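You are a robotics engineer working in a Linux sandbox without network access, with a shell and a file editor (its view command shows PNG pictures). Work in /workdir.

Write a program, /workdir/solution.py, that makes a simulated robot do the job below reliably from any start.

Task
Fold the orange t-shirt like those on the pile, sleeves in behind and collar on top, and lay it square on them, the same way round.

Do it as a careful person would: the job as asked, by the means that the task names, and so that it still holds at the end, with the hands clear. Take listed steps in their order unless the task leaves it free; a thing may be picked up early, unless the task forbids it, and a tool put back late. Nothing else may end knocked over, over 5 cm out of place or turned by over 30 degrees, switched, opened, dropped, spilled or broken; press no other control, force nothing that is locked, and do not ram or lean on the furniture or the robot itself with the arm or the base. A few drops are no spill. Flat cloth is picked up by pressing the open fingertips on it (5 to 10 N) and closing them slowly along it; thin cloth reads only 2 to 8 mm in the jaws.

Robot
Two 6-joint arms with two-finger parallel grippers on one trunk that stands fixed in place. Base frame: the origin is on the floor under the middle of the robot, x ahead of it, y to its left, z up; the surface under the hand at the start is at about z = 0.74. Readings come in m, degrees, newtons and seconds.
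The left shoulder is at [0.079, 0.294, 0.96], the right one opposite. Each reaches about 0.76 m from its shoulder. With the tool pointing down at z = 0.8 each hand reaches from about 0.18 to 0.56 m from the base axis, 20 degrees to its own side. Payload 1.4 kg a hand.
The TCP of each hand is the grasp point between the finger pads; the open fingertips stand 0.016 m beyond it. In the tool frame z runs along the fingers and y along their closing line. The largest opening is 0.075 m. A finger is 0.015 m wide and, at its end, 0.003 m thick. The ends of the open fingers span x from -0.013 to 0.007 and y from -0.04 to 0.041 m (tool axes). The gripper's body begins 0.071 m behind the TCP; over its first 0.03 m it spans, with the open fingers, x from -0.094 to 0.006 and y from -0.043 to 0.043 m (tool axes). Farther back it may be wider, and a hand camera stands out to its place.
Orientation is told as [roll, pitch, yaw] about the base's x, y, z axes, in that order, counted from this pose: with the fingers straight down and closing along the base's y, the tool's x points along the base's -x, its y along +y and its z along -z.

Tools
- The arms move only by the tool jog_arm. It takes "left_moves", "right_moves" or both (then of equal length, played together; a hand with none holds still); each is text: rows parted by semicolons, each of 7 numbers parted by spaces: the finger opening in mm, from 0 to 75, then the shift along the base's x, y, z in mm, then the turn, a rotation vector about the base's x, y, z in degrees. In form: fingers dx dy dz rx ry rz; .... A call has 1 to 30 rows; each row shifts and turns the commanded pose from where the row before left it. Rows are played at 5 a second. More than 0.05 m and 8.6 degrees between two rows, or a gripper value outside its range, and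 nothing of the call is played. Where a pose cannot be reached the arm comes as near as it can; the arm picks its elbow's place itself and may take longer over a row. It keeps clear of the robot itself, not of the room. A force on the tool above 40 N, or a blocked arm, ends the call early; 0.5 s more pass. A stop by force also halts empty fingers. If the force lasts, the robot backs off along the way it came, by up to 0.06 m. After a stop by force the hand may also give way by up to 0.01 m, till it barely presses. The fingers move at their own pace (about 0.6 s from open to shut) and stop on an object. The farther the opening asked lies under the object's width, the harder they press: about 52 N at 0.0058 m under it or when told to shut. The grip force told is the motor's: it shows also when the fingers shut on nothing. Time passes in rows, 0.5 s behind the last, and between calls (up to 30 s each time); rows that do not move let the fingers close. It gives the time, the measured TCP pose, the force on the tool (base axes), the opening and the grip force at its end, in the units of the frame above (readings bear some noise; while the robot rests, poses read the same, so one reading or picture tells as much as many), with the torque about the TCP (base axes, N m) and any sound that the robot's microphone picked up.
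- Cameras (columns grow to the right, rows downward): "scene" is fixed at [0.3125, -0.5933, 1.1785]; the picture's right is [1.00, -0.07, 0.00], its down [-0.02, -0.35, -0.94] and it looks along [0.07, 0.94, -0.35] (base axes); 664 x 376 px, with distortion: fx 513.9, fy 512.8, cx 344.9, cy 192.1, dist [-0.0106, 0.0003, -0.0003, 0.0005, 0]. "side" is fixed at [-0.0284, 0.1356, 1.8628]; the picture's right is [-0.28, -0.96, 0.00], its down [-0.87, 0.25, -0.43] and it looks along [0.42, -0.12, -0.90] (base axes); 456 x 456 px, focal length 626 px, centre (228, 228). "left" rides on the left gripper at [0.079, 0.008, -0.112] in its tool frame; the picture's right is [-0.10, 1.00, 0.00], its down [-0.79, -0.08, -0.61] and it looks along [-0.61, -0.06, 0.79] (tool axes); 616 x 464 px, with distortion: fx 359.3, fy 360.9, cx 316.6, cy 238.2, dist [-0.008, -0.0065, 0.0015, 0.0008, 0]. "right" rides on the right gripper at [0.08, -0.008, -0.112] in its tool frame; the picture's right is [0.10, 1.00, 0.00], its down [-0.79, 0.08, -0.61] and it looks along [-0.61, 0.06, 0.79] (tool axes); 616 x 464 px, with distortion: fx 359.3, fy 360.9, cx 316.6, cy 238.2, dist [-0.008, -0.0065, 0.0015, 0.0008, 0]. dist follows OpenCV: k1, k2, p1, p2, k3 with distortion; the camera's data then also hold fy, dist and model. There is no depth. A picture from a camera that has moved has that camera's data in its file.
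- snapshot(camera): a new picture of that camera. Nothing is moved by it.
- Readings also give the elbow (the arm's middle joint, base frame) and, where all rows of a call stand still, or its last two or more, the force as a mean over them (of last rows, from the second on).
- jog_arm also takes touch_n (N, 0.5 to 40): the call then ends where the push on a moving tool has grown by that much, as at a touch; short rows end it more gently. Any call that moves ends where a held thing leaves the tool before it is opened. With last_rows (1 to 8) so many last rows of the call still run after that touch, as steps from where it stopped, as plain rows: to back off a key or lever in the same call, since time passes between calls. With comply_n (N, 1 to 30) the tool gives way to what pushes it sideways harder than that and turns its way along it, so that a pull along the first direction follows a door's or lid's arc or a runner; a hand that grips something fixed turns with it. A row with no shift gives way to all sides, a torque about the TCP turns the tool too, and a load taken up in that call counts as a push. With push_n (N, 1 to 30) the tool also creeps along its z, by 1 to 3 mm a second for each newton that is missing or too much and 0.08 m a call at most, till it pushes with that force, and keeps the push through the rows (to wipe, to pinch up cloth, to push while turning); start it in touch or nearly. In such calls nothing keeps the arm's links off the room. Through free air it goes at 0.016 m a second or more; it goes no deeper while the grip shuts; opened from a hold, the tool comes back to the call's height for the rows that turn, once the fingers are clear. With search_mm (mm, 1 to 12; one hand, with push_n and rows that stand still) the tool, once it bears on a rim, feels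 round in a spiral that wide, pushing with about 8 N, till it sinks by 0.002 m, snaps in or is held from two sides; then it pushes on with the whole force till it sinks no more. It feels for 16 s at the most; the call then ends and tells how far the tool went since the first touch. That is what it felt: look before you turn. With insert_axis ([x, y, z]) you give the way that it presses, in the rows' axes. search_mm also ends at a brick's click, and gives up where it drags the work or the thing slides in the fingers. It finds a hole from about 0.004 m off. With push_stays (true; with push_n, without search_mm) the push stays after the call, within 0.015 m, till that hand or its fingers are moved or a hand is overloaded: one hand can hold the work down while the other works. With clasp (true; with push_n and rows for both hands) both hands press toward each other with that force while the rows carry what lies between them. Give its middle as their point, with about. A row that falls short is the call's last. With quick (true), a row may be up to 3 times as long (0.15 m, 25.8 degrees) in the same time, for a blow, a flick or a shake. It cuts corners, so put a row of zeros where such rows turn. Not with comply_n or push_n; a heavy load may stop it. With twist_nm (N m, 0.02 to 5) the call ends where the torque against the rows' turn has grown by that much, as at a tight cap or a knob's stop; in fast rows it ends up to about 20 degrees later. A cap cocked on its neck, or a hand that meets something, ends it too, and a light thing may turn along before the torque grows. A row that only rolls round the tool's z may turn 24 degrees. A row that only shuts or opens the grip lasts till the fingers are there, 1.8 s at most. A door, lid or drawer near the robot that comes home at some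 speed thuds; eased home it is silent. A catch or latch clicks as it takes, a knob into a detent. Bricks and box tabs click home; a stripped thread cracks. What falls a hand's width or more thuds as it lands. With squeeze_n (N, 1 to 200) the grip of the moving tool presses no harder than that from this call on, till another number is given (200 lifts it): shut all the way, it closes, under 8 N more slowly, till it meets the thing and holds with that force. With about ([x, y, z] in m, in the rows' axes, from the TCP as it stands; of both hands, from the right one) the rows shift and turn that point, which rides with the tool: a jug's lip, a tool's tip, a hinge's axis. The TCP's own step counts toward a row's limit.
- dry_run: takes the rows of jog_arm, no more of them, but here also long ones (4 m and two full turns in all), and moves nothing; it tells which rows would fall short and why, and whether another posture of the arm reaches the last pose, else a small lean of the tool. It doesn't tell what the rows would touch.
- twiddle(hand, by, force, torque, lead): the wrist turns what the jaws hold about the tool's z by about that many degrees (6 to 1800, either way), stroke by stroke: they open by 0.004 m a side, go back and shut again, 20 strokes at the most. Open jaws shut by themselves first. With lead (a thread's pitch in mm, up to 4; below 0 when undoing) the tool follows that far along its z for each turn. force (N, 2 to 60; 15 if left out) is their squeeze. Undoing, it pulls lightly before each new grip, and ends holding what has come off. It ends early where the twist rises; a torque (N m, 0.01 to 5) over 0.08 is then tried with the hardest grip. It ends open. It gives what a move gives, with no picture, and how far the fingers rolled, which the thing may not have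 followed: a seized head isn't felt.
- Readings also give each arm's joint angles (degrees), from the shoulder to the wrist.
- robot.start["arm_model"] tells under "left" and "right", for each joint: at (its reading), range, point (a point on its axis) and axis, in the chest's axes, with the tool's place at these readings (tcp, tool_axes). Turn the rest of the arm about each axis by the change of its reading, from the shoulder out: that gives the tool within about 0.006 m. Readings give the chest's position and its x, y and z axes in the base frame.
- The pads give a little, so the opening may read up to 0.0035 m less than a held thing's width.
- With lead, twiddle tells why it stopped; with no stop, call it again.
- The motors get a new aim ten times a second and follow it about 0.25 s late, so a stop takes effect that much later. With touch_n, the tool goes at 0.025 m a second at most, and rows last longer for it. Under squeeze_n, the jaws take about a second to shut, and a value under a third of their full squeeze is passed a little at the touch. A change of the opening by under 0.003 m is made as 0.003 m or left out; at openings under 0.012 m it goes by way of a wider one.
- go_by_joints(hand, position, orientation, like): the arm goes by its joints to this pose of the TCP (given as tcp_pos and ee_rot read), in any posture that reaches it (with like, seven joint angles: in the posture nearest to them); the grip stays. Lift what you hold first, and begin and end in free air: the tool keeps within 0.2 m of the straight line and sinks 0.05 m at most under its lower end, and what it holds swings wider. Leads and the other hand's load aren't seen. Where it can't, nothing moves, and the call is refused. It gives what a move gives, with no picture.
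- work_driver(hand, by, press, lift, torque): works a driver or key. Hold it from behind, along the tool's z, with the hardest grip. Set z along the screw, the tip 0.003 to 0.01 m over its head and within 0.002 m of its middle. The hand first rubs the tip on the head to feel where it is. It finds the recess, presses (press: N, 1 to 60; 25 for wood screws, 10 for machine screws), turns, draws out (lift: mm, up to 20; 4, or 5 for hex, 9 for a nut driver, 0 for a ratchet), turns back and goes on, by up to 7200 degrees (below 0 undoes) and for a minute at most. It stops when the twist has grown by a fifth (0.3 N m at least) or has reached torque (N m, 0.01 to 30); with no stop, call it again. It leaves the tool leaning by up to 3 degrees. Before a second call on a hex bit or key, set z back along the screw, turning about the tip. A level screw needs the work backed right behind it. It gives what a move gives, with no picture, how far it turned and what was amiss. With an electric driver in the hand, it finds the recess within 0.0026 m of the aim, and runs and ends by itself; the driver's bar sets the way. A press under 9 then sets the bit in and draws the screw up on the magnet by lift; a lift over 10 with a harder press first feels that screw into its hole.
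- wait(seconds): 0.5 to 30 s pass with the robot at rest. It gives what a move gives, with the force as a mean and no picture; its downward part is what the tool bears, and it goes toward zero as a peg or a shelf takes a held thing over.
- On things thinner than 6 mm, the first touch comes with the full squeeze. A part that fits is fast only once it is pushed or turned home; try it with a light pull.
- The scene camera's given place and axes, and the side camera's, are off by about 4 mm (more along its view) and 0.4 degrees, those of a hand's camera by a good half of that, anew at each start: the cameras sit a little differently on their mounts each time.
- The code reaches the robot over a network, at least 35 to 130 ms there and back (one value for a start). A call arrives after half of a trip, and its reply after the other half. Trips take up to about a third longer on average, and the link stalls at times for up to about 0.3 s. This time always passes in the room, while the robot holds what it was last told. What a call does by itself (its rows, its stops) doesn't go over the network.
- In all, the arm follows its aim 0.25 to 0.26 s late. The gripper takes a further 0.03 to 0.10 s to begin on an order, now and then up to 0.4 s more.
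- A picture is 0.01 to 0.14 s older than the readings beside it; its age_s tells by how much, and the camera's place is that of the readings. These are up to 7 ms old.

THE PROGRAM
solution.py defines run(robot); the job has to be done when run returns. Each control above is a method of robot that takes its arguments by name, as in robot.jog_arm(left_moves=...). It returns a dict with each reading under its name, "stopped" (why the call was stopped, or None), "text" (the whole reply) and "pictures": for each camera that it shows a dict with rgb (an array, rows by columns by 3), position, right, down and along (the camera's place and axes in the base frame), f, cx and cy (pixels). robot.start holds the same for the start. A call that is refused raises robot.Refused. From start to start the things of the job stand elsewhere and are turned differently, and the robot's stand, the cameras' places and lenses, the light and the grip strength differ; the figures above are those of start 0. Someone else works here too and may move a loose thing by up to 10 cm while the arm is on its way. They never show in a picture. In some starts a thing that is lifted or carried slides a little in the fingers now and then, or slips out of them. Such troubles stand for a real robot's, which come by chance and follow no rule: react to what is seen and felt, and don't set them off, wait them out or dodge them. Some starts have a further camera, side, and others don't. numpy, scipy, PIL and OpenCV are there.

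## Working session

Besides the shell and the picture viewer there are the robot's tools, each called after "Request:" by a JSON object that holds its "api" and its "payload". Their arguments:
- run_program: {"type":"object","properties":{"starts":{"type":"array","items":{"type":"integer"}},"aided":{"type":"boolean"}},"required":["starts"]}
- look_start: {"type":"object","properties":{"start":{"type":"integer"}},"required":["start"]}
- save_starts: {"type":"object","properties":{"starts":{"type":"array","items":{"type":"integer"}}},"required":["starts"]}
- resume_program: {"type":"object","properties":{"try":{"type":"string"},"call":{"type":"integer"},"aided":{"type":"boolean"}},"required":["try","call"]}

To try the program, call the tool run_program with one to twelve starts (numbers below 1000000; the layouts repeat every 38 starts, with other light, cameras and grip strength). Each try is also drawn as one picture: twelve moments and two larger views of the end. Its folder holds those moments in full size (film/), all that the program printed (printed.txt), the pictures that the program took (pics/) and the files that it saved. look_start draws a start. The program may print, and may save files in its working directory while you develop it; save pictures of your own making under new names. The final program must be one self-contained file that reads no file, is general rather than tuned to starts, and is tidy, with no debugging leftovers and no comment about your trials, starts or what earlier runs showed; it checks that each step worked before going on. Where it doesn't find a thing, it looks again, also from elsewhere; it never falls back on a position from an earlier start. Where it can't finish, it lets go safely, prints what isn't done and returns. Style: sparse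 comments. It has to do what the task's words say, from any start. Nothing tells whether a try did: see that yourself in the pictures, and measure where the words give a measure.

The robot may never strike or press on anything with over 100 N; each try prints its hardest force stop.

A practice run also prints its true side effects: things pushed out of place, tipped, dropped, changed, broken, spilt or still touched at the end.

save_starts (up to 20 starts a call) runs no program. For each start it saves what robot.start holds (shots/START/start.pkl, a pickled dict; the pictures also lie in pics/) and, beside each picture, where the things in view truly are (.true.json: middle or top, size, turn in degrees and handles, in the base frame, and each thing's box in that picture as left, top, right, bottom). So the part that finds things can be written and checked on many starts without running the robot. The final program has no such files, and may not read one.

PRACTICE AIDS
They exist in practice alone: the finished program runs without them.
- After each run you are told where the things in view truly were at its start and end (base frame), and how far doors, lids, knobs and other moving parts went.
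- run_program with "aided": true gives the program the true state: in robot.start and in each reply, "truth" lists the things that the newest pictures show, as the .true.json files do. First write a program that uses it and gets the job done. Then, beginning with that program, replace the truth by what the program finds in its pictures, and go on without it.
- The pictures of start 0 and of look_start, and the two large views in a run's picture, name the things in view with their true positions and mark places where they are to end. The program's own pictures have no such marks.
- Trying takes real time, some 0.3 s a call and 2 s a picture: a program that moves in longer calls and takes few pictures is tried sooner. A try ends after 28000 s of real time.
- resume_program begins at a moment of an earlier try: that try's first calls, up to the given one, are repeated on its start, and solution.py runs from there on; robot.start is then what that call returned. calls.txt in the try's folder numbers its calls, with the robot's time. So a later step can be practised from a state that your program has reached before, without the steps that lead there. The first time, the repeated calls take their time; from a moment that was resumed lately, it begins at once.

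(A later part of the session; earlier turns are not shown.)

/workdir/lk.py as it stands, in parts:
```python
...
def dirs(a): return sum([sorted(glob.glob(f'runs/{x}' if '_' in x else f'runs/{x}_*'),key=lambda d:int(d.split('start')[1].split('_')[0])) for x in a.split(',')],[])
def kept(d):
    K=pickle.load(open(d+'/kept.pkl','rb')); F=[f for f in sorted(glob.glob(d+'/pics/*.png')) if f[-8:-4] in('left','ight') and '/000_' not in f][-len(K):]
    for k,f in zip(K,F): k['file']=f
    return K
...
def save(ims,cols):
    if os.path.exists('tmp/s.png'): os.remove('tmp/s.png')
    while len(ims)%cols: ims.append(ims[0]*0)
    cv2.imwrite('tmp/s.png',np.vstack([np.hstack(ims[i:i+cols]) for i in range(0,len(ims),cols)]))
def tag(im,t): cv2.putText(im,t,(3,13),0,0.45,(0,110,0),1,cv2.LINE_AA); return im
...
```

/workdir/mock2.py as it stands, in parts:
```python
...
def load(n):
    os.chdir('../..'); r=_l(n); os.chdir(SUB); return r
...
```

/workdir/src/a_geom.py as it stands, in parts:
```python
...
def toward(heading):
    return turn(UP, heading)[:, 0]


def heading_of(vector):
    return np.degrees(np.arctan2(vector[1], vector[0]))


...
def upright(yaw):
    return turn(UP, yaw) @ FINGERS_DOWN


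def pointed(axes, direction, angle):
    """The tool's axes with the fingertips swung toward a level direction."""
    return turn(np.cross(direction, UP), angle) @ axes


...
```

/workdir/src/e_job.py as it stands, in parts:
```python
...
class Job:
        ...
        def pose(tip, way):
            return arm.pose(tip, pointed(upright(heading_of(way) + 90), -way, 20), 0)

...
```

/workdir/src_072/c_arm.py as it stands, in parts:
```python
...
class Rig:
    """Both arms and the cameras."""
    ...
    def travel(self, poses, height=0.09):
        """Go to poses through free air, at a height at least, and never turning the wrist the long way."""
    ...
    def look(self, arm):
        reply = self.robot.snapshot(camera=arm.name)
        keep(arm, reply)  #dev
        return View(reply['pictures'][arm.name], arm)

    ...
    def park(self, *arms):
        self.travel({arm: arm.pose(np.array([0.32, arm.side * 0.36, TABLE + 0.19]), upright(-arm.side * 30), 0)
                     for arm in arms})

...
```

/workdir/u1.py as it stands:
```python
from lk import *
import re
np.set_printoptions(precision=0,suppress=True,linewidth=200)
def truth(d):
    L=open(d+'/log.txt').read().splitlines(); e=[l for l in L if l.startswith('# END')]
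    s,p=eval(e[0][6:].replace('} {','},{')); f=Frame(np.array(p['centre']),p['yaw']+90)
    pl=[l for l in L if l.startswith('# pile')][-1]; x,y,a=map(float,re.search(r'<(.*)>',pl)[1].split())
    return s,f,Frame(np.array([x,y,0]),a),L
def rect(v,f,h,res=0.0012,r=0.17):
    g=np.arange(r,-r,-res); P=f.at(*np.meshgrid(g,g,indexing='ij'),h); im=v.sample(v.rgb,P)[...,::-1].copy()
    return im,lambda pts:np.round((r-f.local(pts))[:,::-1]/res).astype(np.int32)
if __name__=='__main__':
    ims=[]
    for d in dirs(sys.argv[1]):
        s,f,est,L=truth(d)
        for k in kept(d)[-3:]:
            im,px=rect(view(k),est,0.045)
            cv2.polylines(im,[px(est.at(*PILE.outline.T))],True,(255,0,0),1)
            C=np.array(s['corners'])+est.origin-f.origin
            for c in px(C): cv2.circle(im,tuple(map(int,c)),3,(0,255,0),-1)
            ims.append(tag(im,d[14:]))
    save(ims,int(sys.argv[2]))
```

View /workdir/tmp/s.png

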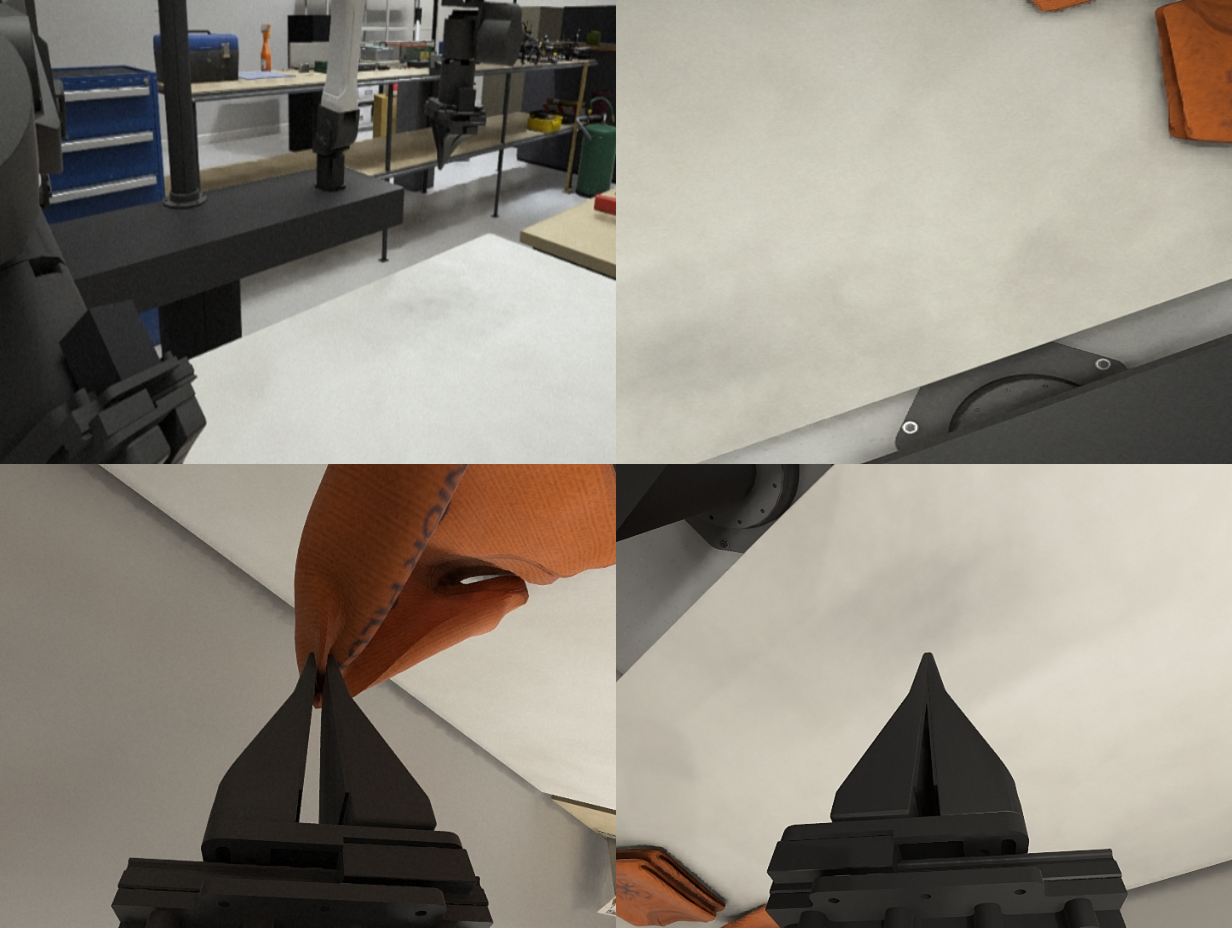

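```bash
cd /workdir; cat build.py; cat src/../dev*.py 2>/dev/null | head -120; ls; ls shots | head -50 | tr '\n' ' '
```

```text
import sys,glob,re
src=''.join(open(f).read() for f in sorted(glob.glob('src/*.py')))
a=dict(x.split('=',1) for x in sys.argv[1:] if '=' in x)
if 'final' in sys.argv:
    src=''.join(l for l in src.splitlines(True) if not l.rstrip().endswith('#dev')).rstrip()+'\n'
else:
    res=None
    if 'resume' in a:
        d,st=a['resume'].split(':'); res=[]
        for x in d.split(','):
          for r in sorted(glob.glob(f'runs/{x}' if '_' in x else f'runs/{x}_*')):
            s=[s for s in map(eval,open(r+'/state.txt')) if s['stage']==int(st)][0]
            s['time']=float(open(r+'/calls.txt').read().splitlines()[s['call']-1].split()[1]); res.append(s); print(r[5:],s['call'],s['time'])
    src+=[l for l in open('base.py') if l.startswith('MODEL')][0]+f"\nRESUME={res}\nUNTIL={a.get('until',5)}\n"+open('dev.py').read()+a.get('extra','').replace(';;','\n')+'\n'+(open(a['file']).read() if 'file' in a else '')
open('solution.py','w').write(src); compile(src,'solution.py','exec')


import pickle, traceback
KEPT, LAST = [], {}
def fmt(x):
    if isinstance(x, Frame): return f'<{x.origin[0]:.3f} {x.origin[1]:.3f} {x.yaw:.1f}>'
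    if isinstance(x, (list, tuple, np.ndarray)): return '[' + ' '.join(fmt(v) for v in x) + ']'
    if isinstance(x, (float, np.floating)): return f'{x:.3f}'
    return str(x)
def note(*a):
    with open('log.txt', 'a') as f: print('#', *map(fmt, a), file=f)
def trace(rig, paths, r):
    with open('log.txt', 'a') as f:
        import sys
        who = [sys._getframe(i).f_code.co_name for i in (2, 3)]
        for arm in paths:
            print(LAST['n'], r['time_s'], *who, arm.name[0], fmt(arm.aim.tip), 'err', ((arm.tip - arm.aim.tip) * 1000).round().astype(int), np.round(r[arm.name + '_ee_rot']).astype(int), 'F', np.round(r[arm.name + '_contact_force']).astype(int), 'w', arm.reading.opening, file=f)
        bad = [k + str(v) for k, v in r.items() if 'out of reach' in k]
        if bad or r['stopped']: print('# STOP', bad, r['stopped'], file=f)
def keep(arm, r):
    KEPT.append(dict(n=LAST['n'], name=arm.name, tip=arm.tip, rtip=arm.reading.tip, axes=arm.reading.axes, skew=arm.skew, truth=r.get('truth')))
    for t in r.get('truth') or []:
        if 'own_corners' in t: LAST['shirt'] = t
    p = [t for t in r.get('truth') or [] if 'size' in t and 'own_corners' not in t]
    if p: LAST['pile'] = max(p, key=lambda t: t['centre'][2])
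def peek(rig, arm): rig.look(arm)
def error(f, what):
    t = LAST.get('pile' if what == 'pile' else 'shirt')
    if not t: return ''
    if what == 'pile': T = Frame(np.array(t['centre']), t['yaw'] + 90)
    else:
        c = np.array(t['own_corners']); o = (c[0] + c[1]) / 2
        T = Frame(o, heading_of(t['neck'] - o)) if what == 'shirt' else Frame(np.array(t['centre']), heading_of(np.array(t['neck']) - t['centre']))
    return 'err ' + str(np.r_[T.local(f.origin) * 1000, wrapped(f.yaw - T.yaw)].round(1))
def stacked():
    s, p = LAST.get('shirt'), LAST.get('pile')
    if not s or not p: return ''
    f = Frame(np.array(p['centre']), p['yaw'] + 90); C = f.local(np.array(s['corners'])) * 1000
    C = np.array([C[(C @ k).argmax()] for k in ([-1, -1], [-1, 1], [1, 1], [1, -1])])
    return 'TRUE c ' + fmt((f.local(np.array(s['centre'])) * 1000).astype(int)) + ' NR NL FL FR ' + fmt(C.astype(int)) + ' pile ' + fmt(f)
def staged(job, steps):
    if RESUME:
        for k, v in RESUME['job'].items():
            setattr(job, k, Frame(np.array(v[1]), v[2]) if isinstance(v, list) and v[0] == 'F' else Shape(np.array(v[1]), v[2]) if isinstance(v, list) else v)
        for arm, s in zip(job.rig.arms, RESUME['skew']): arm.skew, arm.doubt = np.array(s), 1.0
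    def wrap(i, f):
        def g():
            f()
            st = {k: ['F', v.origin.round(4).tolist(), float(v.yaw)] if isinstance(v, Frame) else ['S', v.outline.round(4).tolist(), v.heights] if isinstance(v, Shape) else None if v is None else float(v) for k, v in vars(job).items() if k != 'rig'}
            with open('state.txt', 'a') as o: print(dict(stage=i + 1, call=LAST['n'], job=st, skew=[a.skew.round(2).tolist() for a in job.rig.arms]), file=o)
            note('STAGE', i + 1, 'call', LAST['n'], {k: v for k, v in LAST.get('shirt', {}).items() if k != 'name'})
        return g
    return [(wrap(i, f), n) for i, (f, n) in enumerate(steps)][RESUME['stage'] if RESUME else 0:UNTIL]
def inspect(job):
    if UNTIL < 5 or not job.pile: return
    rig, p = job.rig, job.pile
    rig.overlook(p.at(-0.07, 0), p.yaw, 0.21)
    for s in (-1, 1):
        rig.travel({rig.right: rig.right.pose(p.at(-0.04, s * 0.11, 0.17), upright(np.clip(p.yaw - s * 65, rig.right.bearing(p.origin) - 75, rig.right.bearing(p.origin) + 75)), 0.075)}, 0.14); rig.look(rig.right)
    note('END', LAST.get('shirt'), LAST.get('pile'))
class Counted:
    def __init__(s, r):
        s.r, s.Refused, s.start = r, r.Refused, dict(r.start)
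        s.start.setdefault('arm_model', MODEL); s.start.setdefault('pictures', {})
        if RESUME: s.start['pictures'] = dict(scene=0)
        LAST['n'] = RESUME['call'] if RESUME else 0
    def __getattr__(s, k):
        def call(**kw):
            LAST['n'] += 1; return getattr(s.r, k)(**kw)
        return call
main = run
def run(robot):
    global RESUME
    if RESUME: RESUME = min(RESUME, key=lambda s: abs(s['time'] - robot.start['time_s']))
    try: main(Counted(robot))
    except Exception as e:
        note(traceback.format_exc()); print('ERR', repr(e)[:200])
    pickle.dump(KEPT, open('kept.pkl', 'wb'))
base.py
build.py
dev.py
e1.py
ed.py
endv.py
ev.py
evs.sh
fem.py
fin.py
final_057.py
final_064.py
final_069.py
final_071.py
final_072.py
keys.py
last.py
lib1.py
lk.py
mk.sh
mock.py
mock2.py
old
p.py
pics
probe_s.py
probe_w.py
runs
sheet.py
sheets.py
shots
solution.py
sq.py
src
src_039
src_045
src_048
src_052
src_055
src_056
src_057
src_064
src_069
src_071
src_072
start0
t1.py
t2.py
t3.py
t4.py
t5.py
t6.py
t7.py
t8.py
t_dry.py
tmp
top.py
top1.py
u1.py
u2.py
u3.py
u4.py
u5.py
u6.py
u7.py
v1.py
v2.py
v3.py
v4.py
v5.py
v6.py
v7.py
v8.py
vis0.py
vis1.py
vis2.py
vis3.py
vis4.py
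vis5.py
vis6.py
vis7.py
w1.py
w2.py
w3.py
w4.py
w5.py
w6.py
w7.py
x.py
x1.py
x2.py
x3.py
x4.py
x5.py
x6.py
x7.py
x8.py
x_pull.py
y1.py
y2.py
y3.py
y4.py
y5.py
y6.py
y7.py
y8.py
y9.py
0 1 10 1000 1001 1002 1003 11 12 126 13 14 15 16 164 17 18 19 2 20 202 21 22 23 24 25 26 27 28 29 3 30 31 32 33 34 35 36 37 38 39 4 40 41 5 50 50000 50001 50002 50003 
```

```bash
cd /workdir; python3 - <<'E'
import json,glob,numpy as np
for s in range(38):
    T=[t for f in glob.glob(f'shots/{s}/**/*.true.json',recursive=True) for t in (lambda j: j if isinstance(j,list) else j.get('things',j))(json.load(open(f)))]
    p=[t for t in T if 'folded' in t['name']]
    if not p: print(s,'-'); continue
    p=max(p,key=lambda t:t['centre'][2]); print(s,np.round(p['centre'],3),round(p['yaw']+90))
E
ls runs | sed 's/_start.*//' | uniq -c | tail -32 | tr '\n' ' '; cat x6.py | head -30; cat top1.py | head -30
```

```text
0 [ 0.42  -0.393  0.771] -28
1 [ 0.421 -0.3    0.771] -15
2 [ 0.468 -0.493  0.771] -5
3 [ 0.403 -0.506  0.771] 2
4 [ 0.452 -0.438  0.771] -1
5 [ 0.47  -0.453  0.771] 1
6 [ 0.511 -0.57   0.771] -24
7 [ 0.501 -0.569  0.771] 15
8 [ 0.48  -0.455  0.771] -28
9 [ 0.421 -0.48   0.771] 19
10 -
11 -
12 [ 0.491 -0.496  0.771] 2
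13 [ 0.47  -0.344  0.771] 11
14 [ 0.435 -0.554  0.771] 24
15 [ 0.377 -0.415  0.771] -21
16 [ 0.415 -0.417  0.771] 2
17 [ 0.493 -0.475  0.771] 27
18 [ 0.45  -0.458  0.771] -3
19 [ 0.398 -0.341  0.771] 3
20 [ 0.416 -0.551  0.771] -12
21 [ 0.333 -0.47   0.771] -8
22 [ 0.506 -0.468  0.771] 0
23 [ 0.408 -0.416  0.771] -13
24 [ 0.447 -0.489  0.771] -19
25 [ 0.356 -0.413  0.771] -1
26 [ 0.381 -0.429  0.771] 7
27 [ 0.297 -0.485  0.771] 4
28 [ 0.425 -0.506  0.771] 2
29 [ 0.469 -0.443  0.771] 15
30 [ 0.462 -0.417  0.771] 24
31 [ 0.438 -0.382  0.771] 15
32 [ 0.429 -0.522  0.771] 26
33 [ 0.428 -0.599  0.771] 15
34 -
35 [ 0.351 -0.38   0.771] 28
36 [ 0.384 -0.465  0.771] -2
37 [ 0.452 -0.298  0.771] -9
      1 042       1 043      12 044      12 045      12 046      12 047      12 048      12 049       1 050      12 051      12 052       1 053       1 054      12 055      12 056      12 057      12 058       1 059       1 060       1 061       1 062       1 063      12 064      12 065       1 066       1 067       1 068      12 069       5 070      12 071      12 072       1 073 from lk import *
import re
np.set_printoptions(precision=0,suppress=True,linewidth=220)
num=lambda s:np.array(re.findall(r'-?\d+\.?\d*',s),float)
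R=[]
for d in dirs(sys.argv[1]):
    A_=open(d+'/log.txt').read().splitlines(); L=[l[2:] for l in A_ if l.startswith('#')]; K=kept(d)
    S={int(l.split()[1]):eval(l[l.index('{'):]) for l in L if l.startswith('STAGE')}
    sk=np.array([eval(l) for l in open(d+'/state.txt')][0]['skew']); st=[num(l) for l in L if l.startswith('strip')]; pk=[num(l) for l in L if l.startswith('packet')]
    H=num([l for l in L if l.startswith('held')][-1]); F=Frame(np.r_[H[:2],0],H[2]); loc=lambda s,k:F.local(np.array(S[s][k]))*1000
    hem2,hem3=loc(2,'own_corners')[:2].mean(0),loc(3,'own_corners')[:2].mean(0); n2,n3=loc(2,'neck'),loc(3,'neck')
    sv=[l for l in A_ if ' shove turn_packet' in l][:2]; y=[num(l[l.index('err'):])[:9] for l in sv]
    hand=y[1][5]-y[0][5]; got=wrapped(pk[0][2]-st[-1][2]-180-hand*0.75,90)+hand*0.75
    r=np.r_[sk[:,:2].ravel(),(n3-hem3)-[0,(n2-hem2)[1]],hem3-hem2,st[-1][2]-st[-2][2],st[-2][4]*1000,st[-1][4]*1000,pk[-1][4]*1000,hand,got/hand*100,y[1][:5]]
    R.append(r)
    if len(sys.argv)>2: print(d[5:].replace('_start',':').ljust(9),r[:4],'top',r[4:6],'hem',r[6:8],'yaw %2.0f'%r[8],'W',r[9:12],'spin',r[12:14],'err',r[14:],len(pk))
R=np.array(R); names='rp rr lp lr top_u top_v hem_u hem_v yaw W0 W1 W2 hand got ex ey ez roll pitch'.split()
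for j in (4,5,6,7,8,9,10,11,13,14,15,17,18):
    M=np.c_[np.ones(len(R)),R[:,:4]]; co=np.linalg.lstsq(M,R[:,j],rcond=None)[0]
    print(names[j].ljust(6),'%5.0f %4.1f -> %4.1f'%(R[:,j].mean(),R[:,j].std(),(R[:,j]-M@co).std()),' '.join('%5.1f'%c for c in co))
from u1 import *
ims=[]
for d in dirs(sys.argv[1]):
    s,f,est,L=truth(d); k=kept(d)[-3]
    im,px=rect(view(k),est,0.058)
    cv2.polylines(im,[px(est.at(*PILE.outline.T))],True,(255,0,0),1)
    ims.append(tag(im,d[14:]))
save(ims,4)
```

```bash
cd /workdir; cat > x_film.py <<'E'
_play, _room = Rig.play, Rig.make_room
def play(self, paths, step=0.045):
    if len(paths) == 1 and self.right in paths and len(paths[self.right]) > 45:
        P = paths[self.right]
        mid = P[32].tip
        eye = np.array([0.42, 0.06, 0.9])
        h = heading_of(mid - eye)
        axes = pointed(upright(h + 180), toward(h), 95)
        axes = pointed(upright(h), toward(h), 0)
        self.travel({self.left: self.left.pose(eye, pointed(upright(h), toward(h), 75), 0.075)})
        for a, b in ((0, 14), (14, 22), (22, 28), (28, 33), (33, 37), (37, 41), (41, 45), (45, 60)):
            _play(self, {self.right: P[a:b]}, step); self.look(self.left)
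        self.park(self.left)
        return True
    return _play(self, paths, step)
Rig.play = play
E
python3 build.py until=4 file=x_film.py resume=055_start4571:3 2>&1 | tail -3; ls -d runs/05[568]*45{60,68,71,66,75,84,61,97,69}* 2>/dev/null
```

```text
runs/055_start4560
runs/055_start4569
runs/055_start4575
runs/055_start4597
runs/056_start4560
runs/056_start4569
runs/056_start4575
runs/056_start4597
```

```bash
cd /workdir; cat > x_film.py <<'E'
_play = Rig.play
def play(self, paths, step=0.045):
    if len(paths) == 1 and self.right in paths and len(paths[self.right]) > 45:
        P = paths[self.right]
        eye = np.array([0.36, -0.02, 0.86])
        h = heading_of(P[36].tip - eye)
        for a, b in ((0, 22), (22, 27), (27, 31), (31, 35), (35, 39), (39, 43), (43, 60)):
            _play(self, {self.right: P[a:b]}, step)
            if not a: self.travel({self.left: self.left.pose(eye, pointed(upright(h), toward(h), 32), 0.075)})
            self.look(self.left)
        self.park(self.left)
        return True
    return _play(self, paths, step)
Rig.play = play
E
python3 build.py until=5 file=x_film.py
```

```text
(no output)
```

Request:
{"api": "run_program", "payload": {"starts": [13311,4571,4568,15200,15211,15237], "aided": true}}

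```text
start 13311: the program ran to its end; ended at 272 s after 182 calls; force stops 0; side effects: none; picture: runs/074_start13311/film.png
truly, at the start (base frame, m): orange t-shirt middle [0.531, 0.111, 0.742], its own corners (two of the hem, then the upper outer ends) [[0.354, -0.113, 0.742], [0.263, 0.207, 0.742], [0.572, 0.385, 0.743], [0.71, -0.101, 0.743]], the middle of its top edge [0.726, 0.166, 0.742], 100% lying open; folded orange t-shirt middle [0.474, -0.38, 0.771], turned -112.0 degrees; folded orange t-shirt middle [0.483, -0.376, 0.75], turned -115.0 degrees
truly, at the end (base frame, m): orange t-shirt middle [0.463, -0.379, 0.793], its own corners (two of the hem, then the upper outer ends) [[0.568, -0.409, 0.791], [0.558, -0.432, 0.795], [0.512, -0.356, 0.791], [0.479, -0.434, 0.795]], the middle of its top edge [0.557, -0.408, 0.791], 27% lying open; folded orange t-shirt middle [0.475, -0.38, 0.771], turned -112.0 degrees; folded orange t-shirt middle [0.484, -0.376, 0.75], turned -115.0 degrees

start 4571: the program ran to its end; ended at 272 s after 177 calls; force stops 0; side effects: none; picture: runs/074_start4571/film.png
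truly, at the start (base frame, m): orange t-shirt middle [0.531, 0.111, 0.742], its own corners (two of the hem, then the upper outer ends) [[0.354, -0.113, 0.742], [0.263, 0.207, 0.742], [0.572, 0.385, 0.743], [0.71, -0.1, 0.743]], the middle of its top edge [0.726, 0.167, 0.742], 100% lying open; folded orange t-shirt middle [0.474, -0.379, 0.771], turned -112.0 degrees; folded orange t-shirt middle [0.483, -0.375, 0.75], turned -114.0 degrees
truly, at the end (base frame, m): orange t-shirt middle [0.465, -0.372, 0.794], its own corners (two of the hem, then the upper outer ends) [[0.553, -0.393, 0.791], [0.539, -0.412, 0.793], [0.477, -0.395, 0.791], [0.483, -0.433, 0.796]], the middle of its top edge [0.571, -0.408, 0.783], 26% lying open; folded orange t-shirt middle [0.476, -0.38, 0.771], turned -112.0 degrees; folded orange t-shirt middle [0.485, -0.376, 0.75], turned -114.0 degrees

start 4568: the program ran to its end; ended at 290 s after 183 calls; force stops 0; side effects: none; picture: runs/074_start4568/film.png
truly, at the start (base frame, m): orange t-shirt middle [0.487, 0.027, 0.742], its own corners (two of the hem, then the upper outer ends) [[0.33, -0.211, 0.742], [0.211, 0.1, 0.742], [0.503, 0.303, 0.743], [0.684, -0.168, 0.743]], the middle of its top edge [0.676, 0.1, 0.742], 100% lying open; folded orange t-shirt middle [0.48, -0.455, 0.771], turned -118.0 degrees; folded orange t-shirt middle [0.489, -0.451, 0.75], turned -121.0 degrees
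truly, at the end (base frame, m): orange t-shirt middle [0.474, -0.45, 0.793], its own corners (two of the hem, then the upper outer ends) [[0.561, -0.472, 0.79], [0.54, -0.504, 0.79], [0.511, -0.423, 0.791], [0.481, -0.492, 0.796]], the middle of its top edge [0.58, -0.504, 0.783], 29% lying open; folded orange t-shirt middle [0.481, -0.456, 0.771], turned -118.0 degrees; folded orange t-shirt middle [0.49, -0.452, 0.75], turned -121.0 degrees

start 15200: the program ran to its end; ended at 281 s after 178 calls; force stops 0; side effects: none; picture: runs/074_start15200/film.png
truly, at the start (base frame, m): orange t-shirt middle [0.538, 0.072, 0.742], its own corners (two of the hem, then the upper outer ends) [[0.327, -0.119, 0.742], [0.289, 0.211, 0.742], [0.624, 0.336, 0.743], [0.68, -0.166, 0.743]], the middle of its top edge [0.74, 0.095, 0.742], 100% lying open; folded orange t-shirt middle [0.42, -0.393, 0.771], turned -118.0 degrees; folded orange t-shirt middle [0.428, -0.389, 0.75], turned -120.0 degrees
truly, at the end (base frame, m): orange t-shirt middle [0.413, -0.39, 0.794], its own corners (two of the hem, then the upper outer ends) [[0.512, -0.418, 0.792], [0.492, -0.447, 0.791], [0.413, -0.368, 0.786], [0.428, -0.432, 0.795]], the middle of its top edge [0.514, -0.432, 0.79], 26% lying open; folded orange t-shirt middle [0.421, -0.394, 0.771], turned -118.0 degrees; folded orange t-shirt middle [0.43, -0.39, 0.75], turned -120.0 degrees

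start 15211: the program ran to its end; ended at 283 s after 183 calls; force stops 0; side effects: none; picture: runs/074_start15211/film.png
truly, at the start (base frame, m): orange t-shirt middle [0.531, 0.111, 0.742], its own corners (two of the hem, then the upper outer ends) [[0.354, -0.113, 0.742], [0.263, 0.207, 0.742], [0.572, 0.385, 0.743], [0.71, -0.1, 0.743]], the middle of its top edge [0.726, 0.167, 0.742], 100% lying open; folded orange t-shirt middle [0.474, -0.379, 0.771], turned -112.0 degrees; folded orange t-shirt middle [0.483, -0.375, 0.75], turned -114.0 degrees
truly, at the end (base frame, m): orange t-shirt middle [0.479, -0.378, 0.795], its own corners (two of the hem, then the upper outer ends) [[0.576, -0.39, 0.79], [0.564, -0.428, 0.79], [0.495, -0.376, 0.786], [0.496, -0.41, 0.795]], the middle of its top edge [0.577, -0.404, 0.79], 28% lying open; folded orange t-shirt middle [0.476, -0.381, 0.771], turned -112.0 degrees; folded orange t-shirt middle [0.485, -0.376, 0.75], turned -115.0 degrees

start 15237: the program ran to its end; ended at 287 s after 188 calls; force stops 0; side effects: none; picture: runs/074_start15237/film.png
truly, at the start (base frame, m): orange t-shirt middle [0.55, 0.126, 0.742], its own corners (two of the hem, then the upper outer ends) [[0.345, -0.072, 0.742], [0.297, 0.257, 0.742], [0.627, 0.392, 0.743], [0.7, -0.107, 0.743]], the middle of its top edge [0.751, 0.155, 0.742], 100% lying open; folded orange t-shirt middle [0.452, -0.298, 0.771], turned -99.0 degrees; folded orange t-shirt middle [0.462, -0.301, 0.75], turned -101.0 degrees
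truly, at the end (base frame, m): orange t-shirt middle [0.445, -0.305, 0.793], its own corners (two of the hem, then the upper outer ends) [[0.549, -0.314, 0.791], [0.535, -0.353, 0.789], [0.484, -0.309, 0.786], [0.448, -0.312, 0.795]], the middle of its top edge [0.544, -0.311, 0.794], 30% lying open; folded orange t-shirt middle [0.453, -0.299, 0.771], turned -99.0 degrees; folded orange t-shirt middle [0.463, -0.302, 0.75], turned -101.0 degrees
```

```bash
cd /workdir; python3 build.py final >/dev/null; cat > z1.py <<'E'
from lk import *
ims=[]
for d in dirs(sys.argv[1]):
    K=kept(d); L=[k for k in K if k['name']=='left'][-7:]
    for k in L:
        im=cv2.imread(k['file']); ims.append(tag(cv2.resize(im[0:230,170:450],(230,190)),d[14:]+' %d'%k['n']))
save(ims,7)
E
python3 z1.py 074
```

```text
(no output)
```

View /workdir/tmp/s.png

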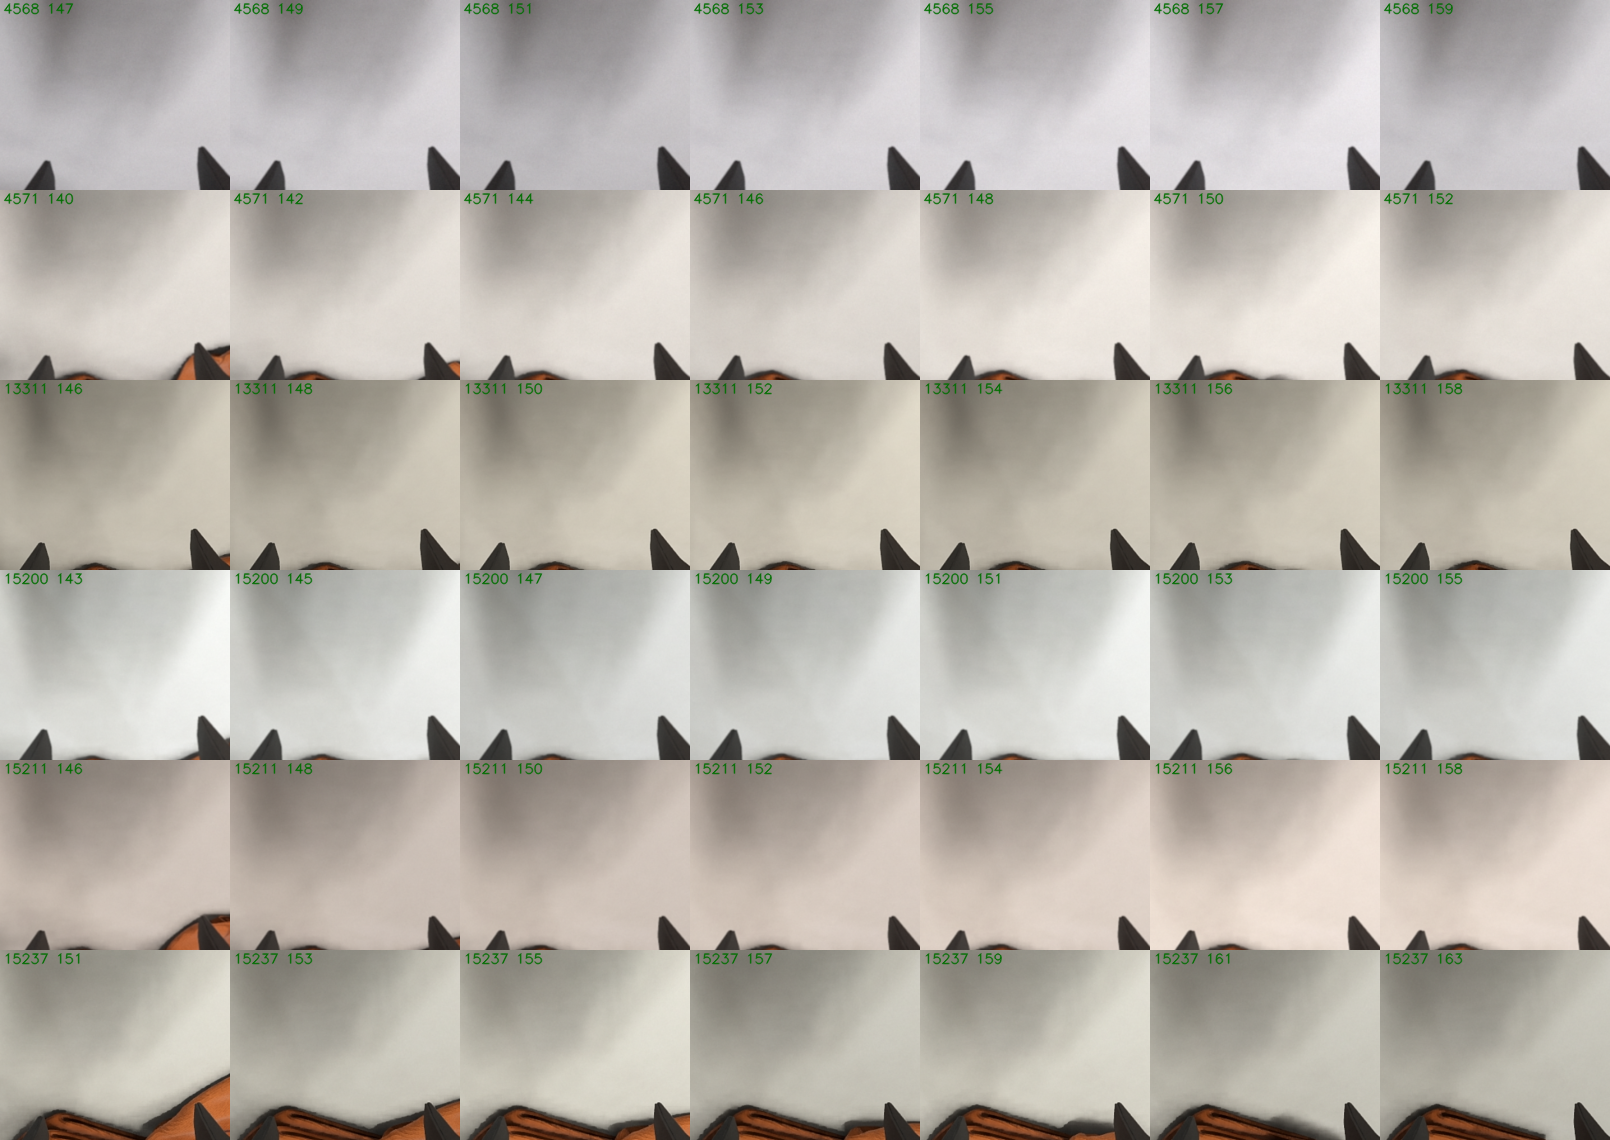

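```bash
cd /workdir; sed -i 's/cv2.resize(im\[0:230,170:450\],(230,190))/cv2.resize(np.ascontiguousarray(im[190:380,190:470][::-1,::-1]),(250,170))/' z1.py; python3 z1.py 074
```

```text
(no output)
```

View /workdir/tmp/s.png

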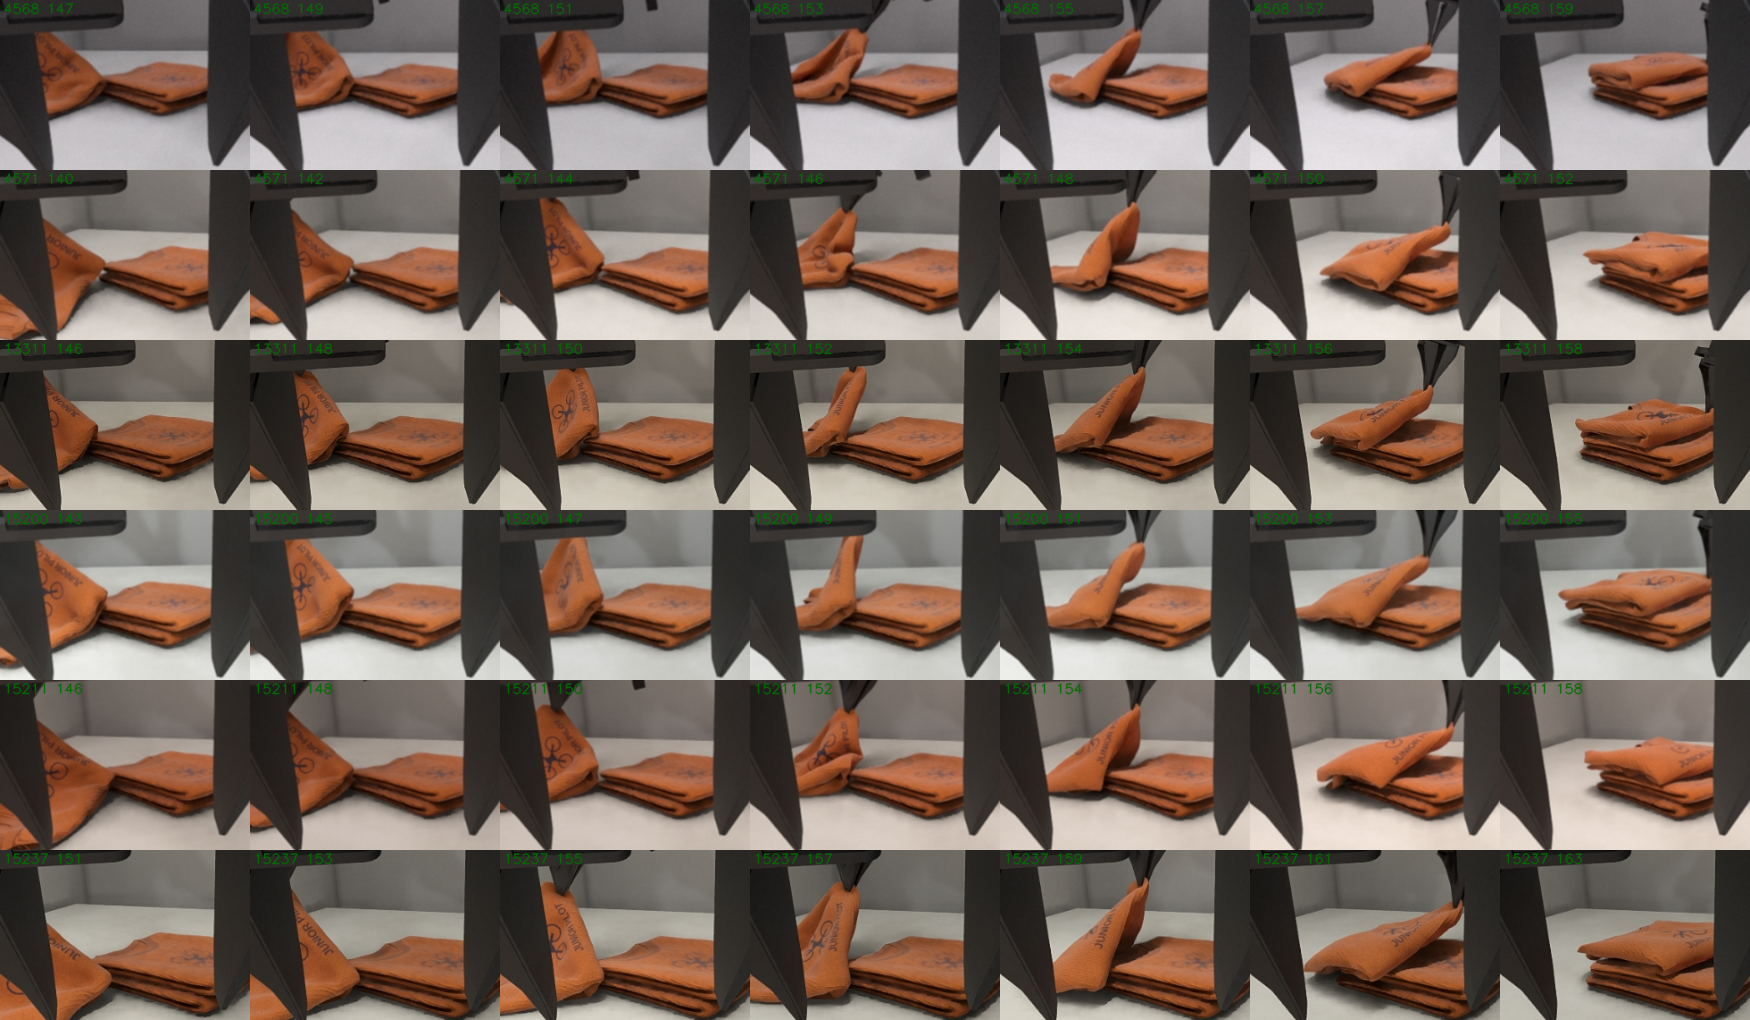

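```bash
cd /workdir; grep -n "TOW_HEIGHT\b" src_0*/*.py | cut -c1-170; grep -n "heights = " src_0*/e_job.py | cut -c1-190; for d in runs/074*; do echo $d; grep -E "^# (packet|print|pull|goal)" $d/log.txt | cut -c1-140; head -1 $d/state.txt | grep -o "skew.*"; done
```

```text
src_039/a_geom.py:41:TOW_HEIGHT = 0.14
src_039/e_job.py:19:        heights = np.interp(run, stages, [0, 0.08, TOW_HEIGHT, TOW_HEIGHT, PILE_TOP + 0.05, PILE_TOP + 0.016])
src_045/a_geom.py:44:TOW_HEIGHT = 0.14
src_045/e_job.py:19:        heights = np.interp(run, stages, [0, 0.08, TOW_HEIGHT, TOW_HEIGHT, PILE_TOP + 0.05, PILE_TOP + 0.016])
src_048/a_geom.py:47:TOW_HEIGHT = 0.14
src_048/e_job.py:19:        heights = np.interp(run, stages, [0, 0.08, TOW_HEIGHT, TOW_HEIGHT, PILE_TOP + 0.05, PILE_TOP + 0.016])
src_052/a_geom.py:48:TOW_HEIGHT = 0.14
src_052/e_job.py:19:        heights = np.interp(run, stages, [0, 0.08, TOW_HEIGHT, TOW_HEIGHT, PILE_TOP + 0.05, PILE_TOP + 0.016])
src_055/a_geom.py:48:TOW_HEIGHT = 0.14
src_055/e_job.py:19:        heights = np.interp(run, stages, [0, 0.08, TOW_HEIGHT, TOW_HEIGHT, PILE_TOP + 0.05, PILE_TOP + 0.016])
src_056/a_geom.py:48:TOW_HEIGHT = 0.14
src_056/e_job.py:19:        heights = np.interp(run, stages, [0, 0.08, TOW_HEIGHT, TOW_HEIGHT, PILE_TOP + 0.05, PILE_TOP + 0.016])
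src_057/a_geom.py:49:TOW_HEIGHT = 0.14
src_057/e_job.py:19:        heights = np.interp(run, stages, [0, 0.08, TOW_HEIGHT, TOW_HEIGHT, PILE_TOP + 0.05, PILE_TOP + 0.016])
src_064/a_geom.py:49:TOW_HEIGHT = 0.14
src_064/e_job.py:19:        heights = np.interp(run, stages, [0, 0.08, TOW_HEIGHT, TOW_HEIGHT, PILE_TOP + 0.05, PILE_TOP + 0.016])
src_069/a_geom.py:49:TOW_HEIGHT = 0.14
src_069/e_job.py:19:        heights = np.interp(run, stages, [0, 0.08, TOW_HEIGHT, TOW_HEIGHT, PILE_TOP + 0.05, PILE_TOP + 0.016])
src_071/a_geom.py:49:TOW_HEIGHT = 0.14
src_071/e_job.py:19:        heights = np.interp(run, stages, [0, 0.08, TOW_HEIGHT, TOW_HEIGHT, PILE_TOP + 0.05, PILE_TOP + 0.016])
src_072/a_geom.py:50:TOW_HEIGHT = 0.14
src_072/e_job.py:19:        heights = np.interp(run, stages, [0, 0.08, TOW_HEIGHT, TOW_HEIGHT, PILE_TOP + 0.05, PILE_TOP + 0.016])
src_039/e_job.py:19:        heights = np.interp(run, stages, [0, 0.08, TOW_HEIGHT, TOW_HEIGHT, PILE_TOP + 0.05, PILE_TOP + 0.016])
src_045/e_job.py:19:        heights = np.interp(run, stages, [0, 0.08, TOW_HEIGHT, TOW_HEIGHT, PILE_TOP + 0.05, PILE_TOP + 0.016])
src_048/e_job.py:19:        heights = np.interp(run, stages, [0, 0.08, TOW_HEIGHT, TOW_HEIGHT, PILE_TOP + 0.05, PILE_TOP + 0.016])
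src_052/e_job.py:19:        heights = np.interp(run, stages, [0, 0.08, TOW_HEIGHT, TOW_HEIGHT, PILE_TOP + 0.05, PILE_TOP + 0.016])
src_055/e_job.py:19:        heights = np.interp(run, stages, [0, 0.08, TOW_HEIGHT, TOW_HEIGHT, PILE_TOP + 0.05, PILE_TOP + 0.016])
src_056/e_job.py:19:        heights = np.interp(run, stages, [0, 0.08, TOW_HEIGHT, TOW_HEIGHT, PILE_TOP + 0.05, PILE_TOP + 0.016])
src_057/e_job.py:19:        heights = np.interp(run, stages, [0, 0.08, TOW_HEIGHT, TOW_HEIGHT, PILE_TOP + 0.05, PILE_TOP + 0.016])
src_064/e_job.py:19:        heights = np.interp(run, stages, [0, 0.08, TOW_HEIGHT, TOW_HEIGHT, PILE_TOP + 0.05, PILE_TOP + 0.016])
src_069/e_job.py:19:        heights = np.interp(run, stages, [0, 0.08, TOW_HEIGHT, TOW_HEIGHT, PILE_TOP + 0.05, PILE_TOP + 0.016])
src_071/e_job.py:19:        heights = np.interp(run, stages, [0, 0.08, TOW_HEIGHT, TOW_HEIGHT, PILE_TOP + 0.05, PILE_TOP + 0.016])
src_072/e_job.py:19:        heights = np.interp(run, stages, [0, 0.08, TOW_HEIGHT, TOW_HEIGHT, PILE_TOP + 0.05, PILE_TOP + 0.016])
runs/074_start13311
# packet <0.377 -0.055 117.0> 0.208 0.186 err [ 5.   0.7 -0.3]
# goal <0.497 -0.386 -24.2>
# print 0.326 [0.019 -0.003] -11.500 0.178
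# pull [-0.028 -0.002] 6.900 0.025 [-0.078 0.042]
# print 0.066 [-0.014 -0.004] -2.000 0.176
skew': [[0.4, -1.41, 0.39], [1.19, 1.98, -1.37]]}
runs/074_start15200
# packet <0.382 -0.058 102.5> 0.224 0.184 err [4.  5.4 2.9]
# goal <0.442 -0.399 -29.8>
# print 0.356 [0.031 0.003] -4.000 0.191
# pull [-0.043 -0.006] 2.400 -0.003 [-0.073 0.007]
# print 0.065 [-0.014 -0.001] -0.500 0.189
skew': [[-4.65, -2.49, 1.38], [0.37, 2.4, 1.99]]}
runs/074_start15211
# packet <0.379 -0.059 107.2> 0.211 0.193 err [3.5 2.1 2.6]
# goal <0.494 -0.393 -24.5>
# print 0.325 [0.019 -0.006] -8.500 0.190
# pull [-0.029 0.002] 5.100 0.027 [-0.080 0.036]
# print 0.268 [-0.002 0.006] 2.000 0.189
skew': [[0.59, -1.84, 0.8], [1.25, 1.27, -1.23]]}
runs/074_start15237
# packet <0.423 0.011 85.8> 0.213 0.200 err [1.6 4.4 0.9]
# goal <0.472 -0.313 -11.5>
# print 0.342 [0.030 -0.022] -13.500 0.212
# pull [-0.043 0.012] 8.100 0.045 [-0.061 0.047]
# print 0.225 [-0.008 -0.002] 0.000 0.212
skew': [[-1.09, -1.79, -0.22], [5.44, 1.99, 2.17]]}
runs/074_start4568
# packet <0.369 -0.062 113.6> 0.220 0.191 err [6.1 4.3 5.9]
# goal <0.503 -0.472 -31.8>
# print 0.297 [0.033 -0.009] -9.000 0.198
# pull [-0.044 0.002] 5.400 0.019 [-0.067 0.026]
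# print 0.064 [-0.014 0.001] -1.000 0.197
skew': [[-0.34, 0.23, -2.68], [2.25, 1.99, 0.69]]}
runs/074_start4571
# packet <0.377 -0.058 110.0> 0.216 0.178 err [5.9 1.3 6.2]
# goal <0.501 -0.384 -24.1>
# print 0.313 [0.015 0.007] -4.000 0.179
# pull [-0.023 -0.009] 2.400 -0.016 [-0.090 -0.002]
# print 0.066 [-0.017 0.001] -0.500 0.173
skew': [[0.66, -2.17, 0.19], [1.62, 1.28, -1.55]]}
```

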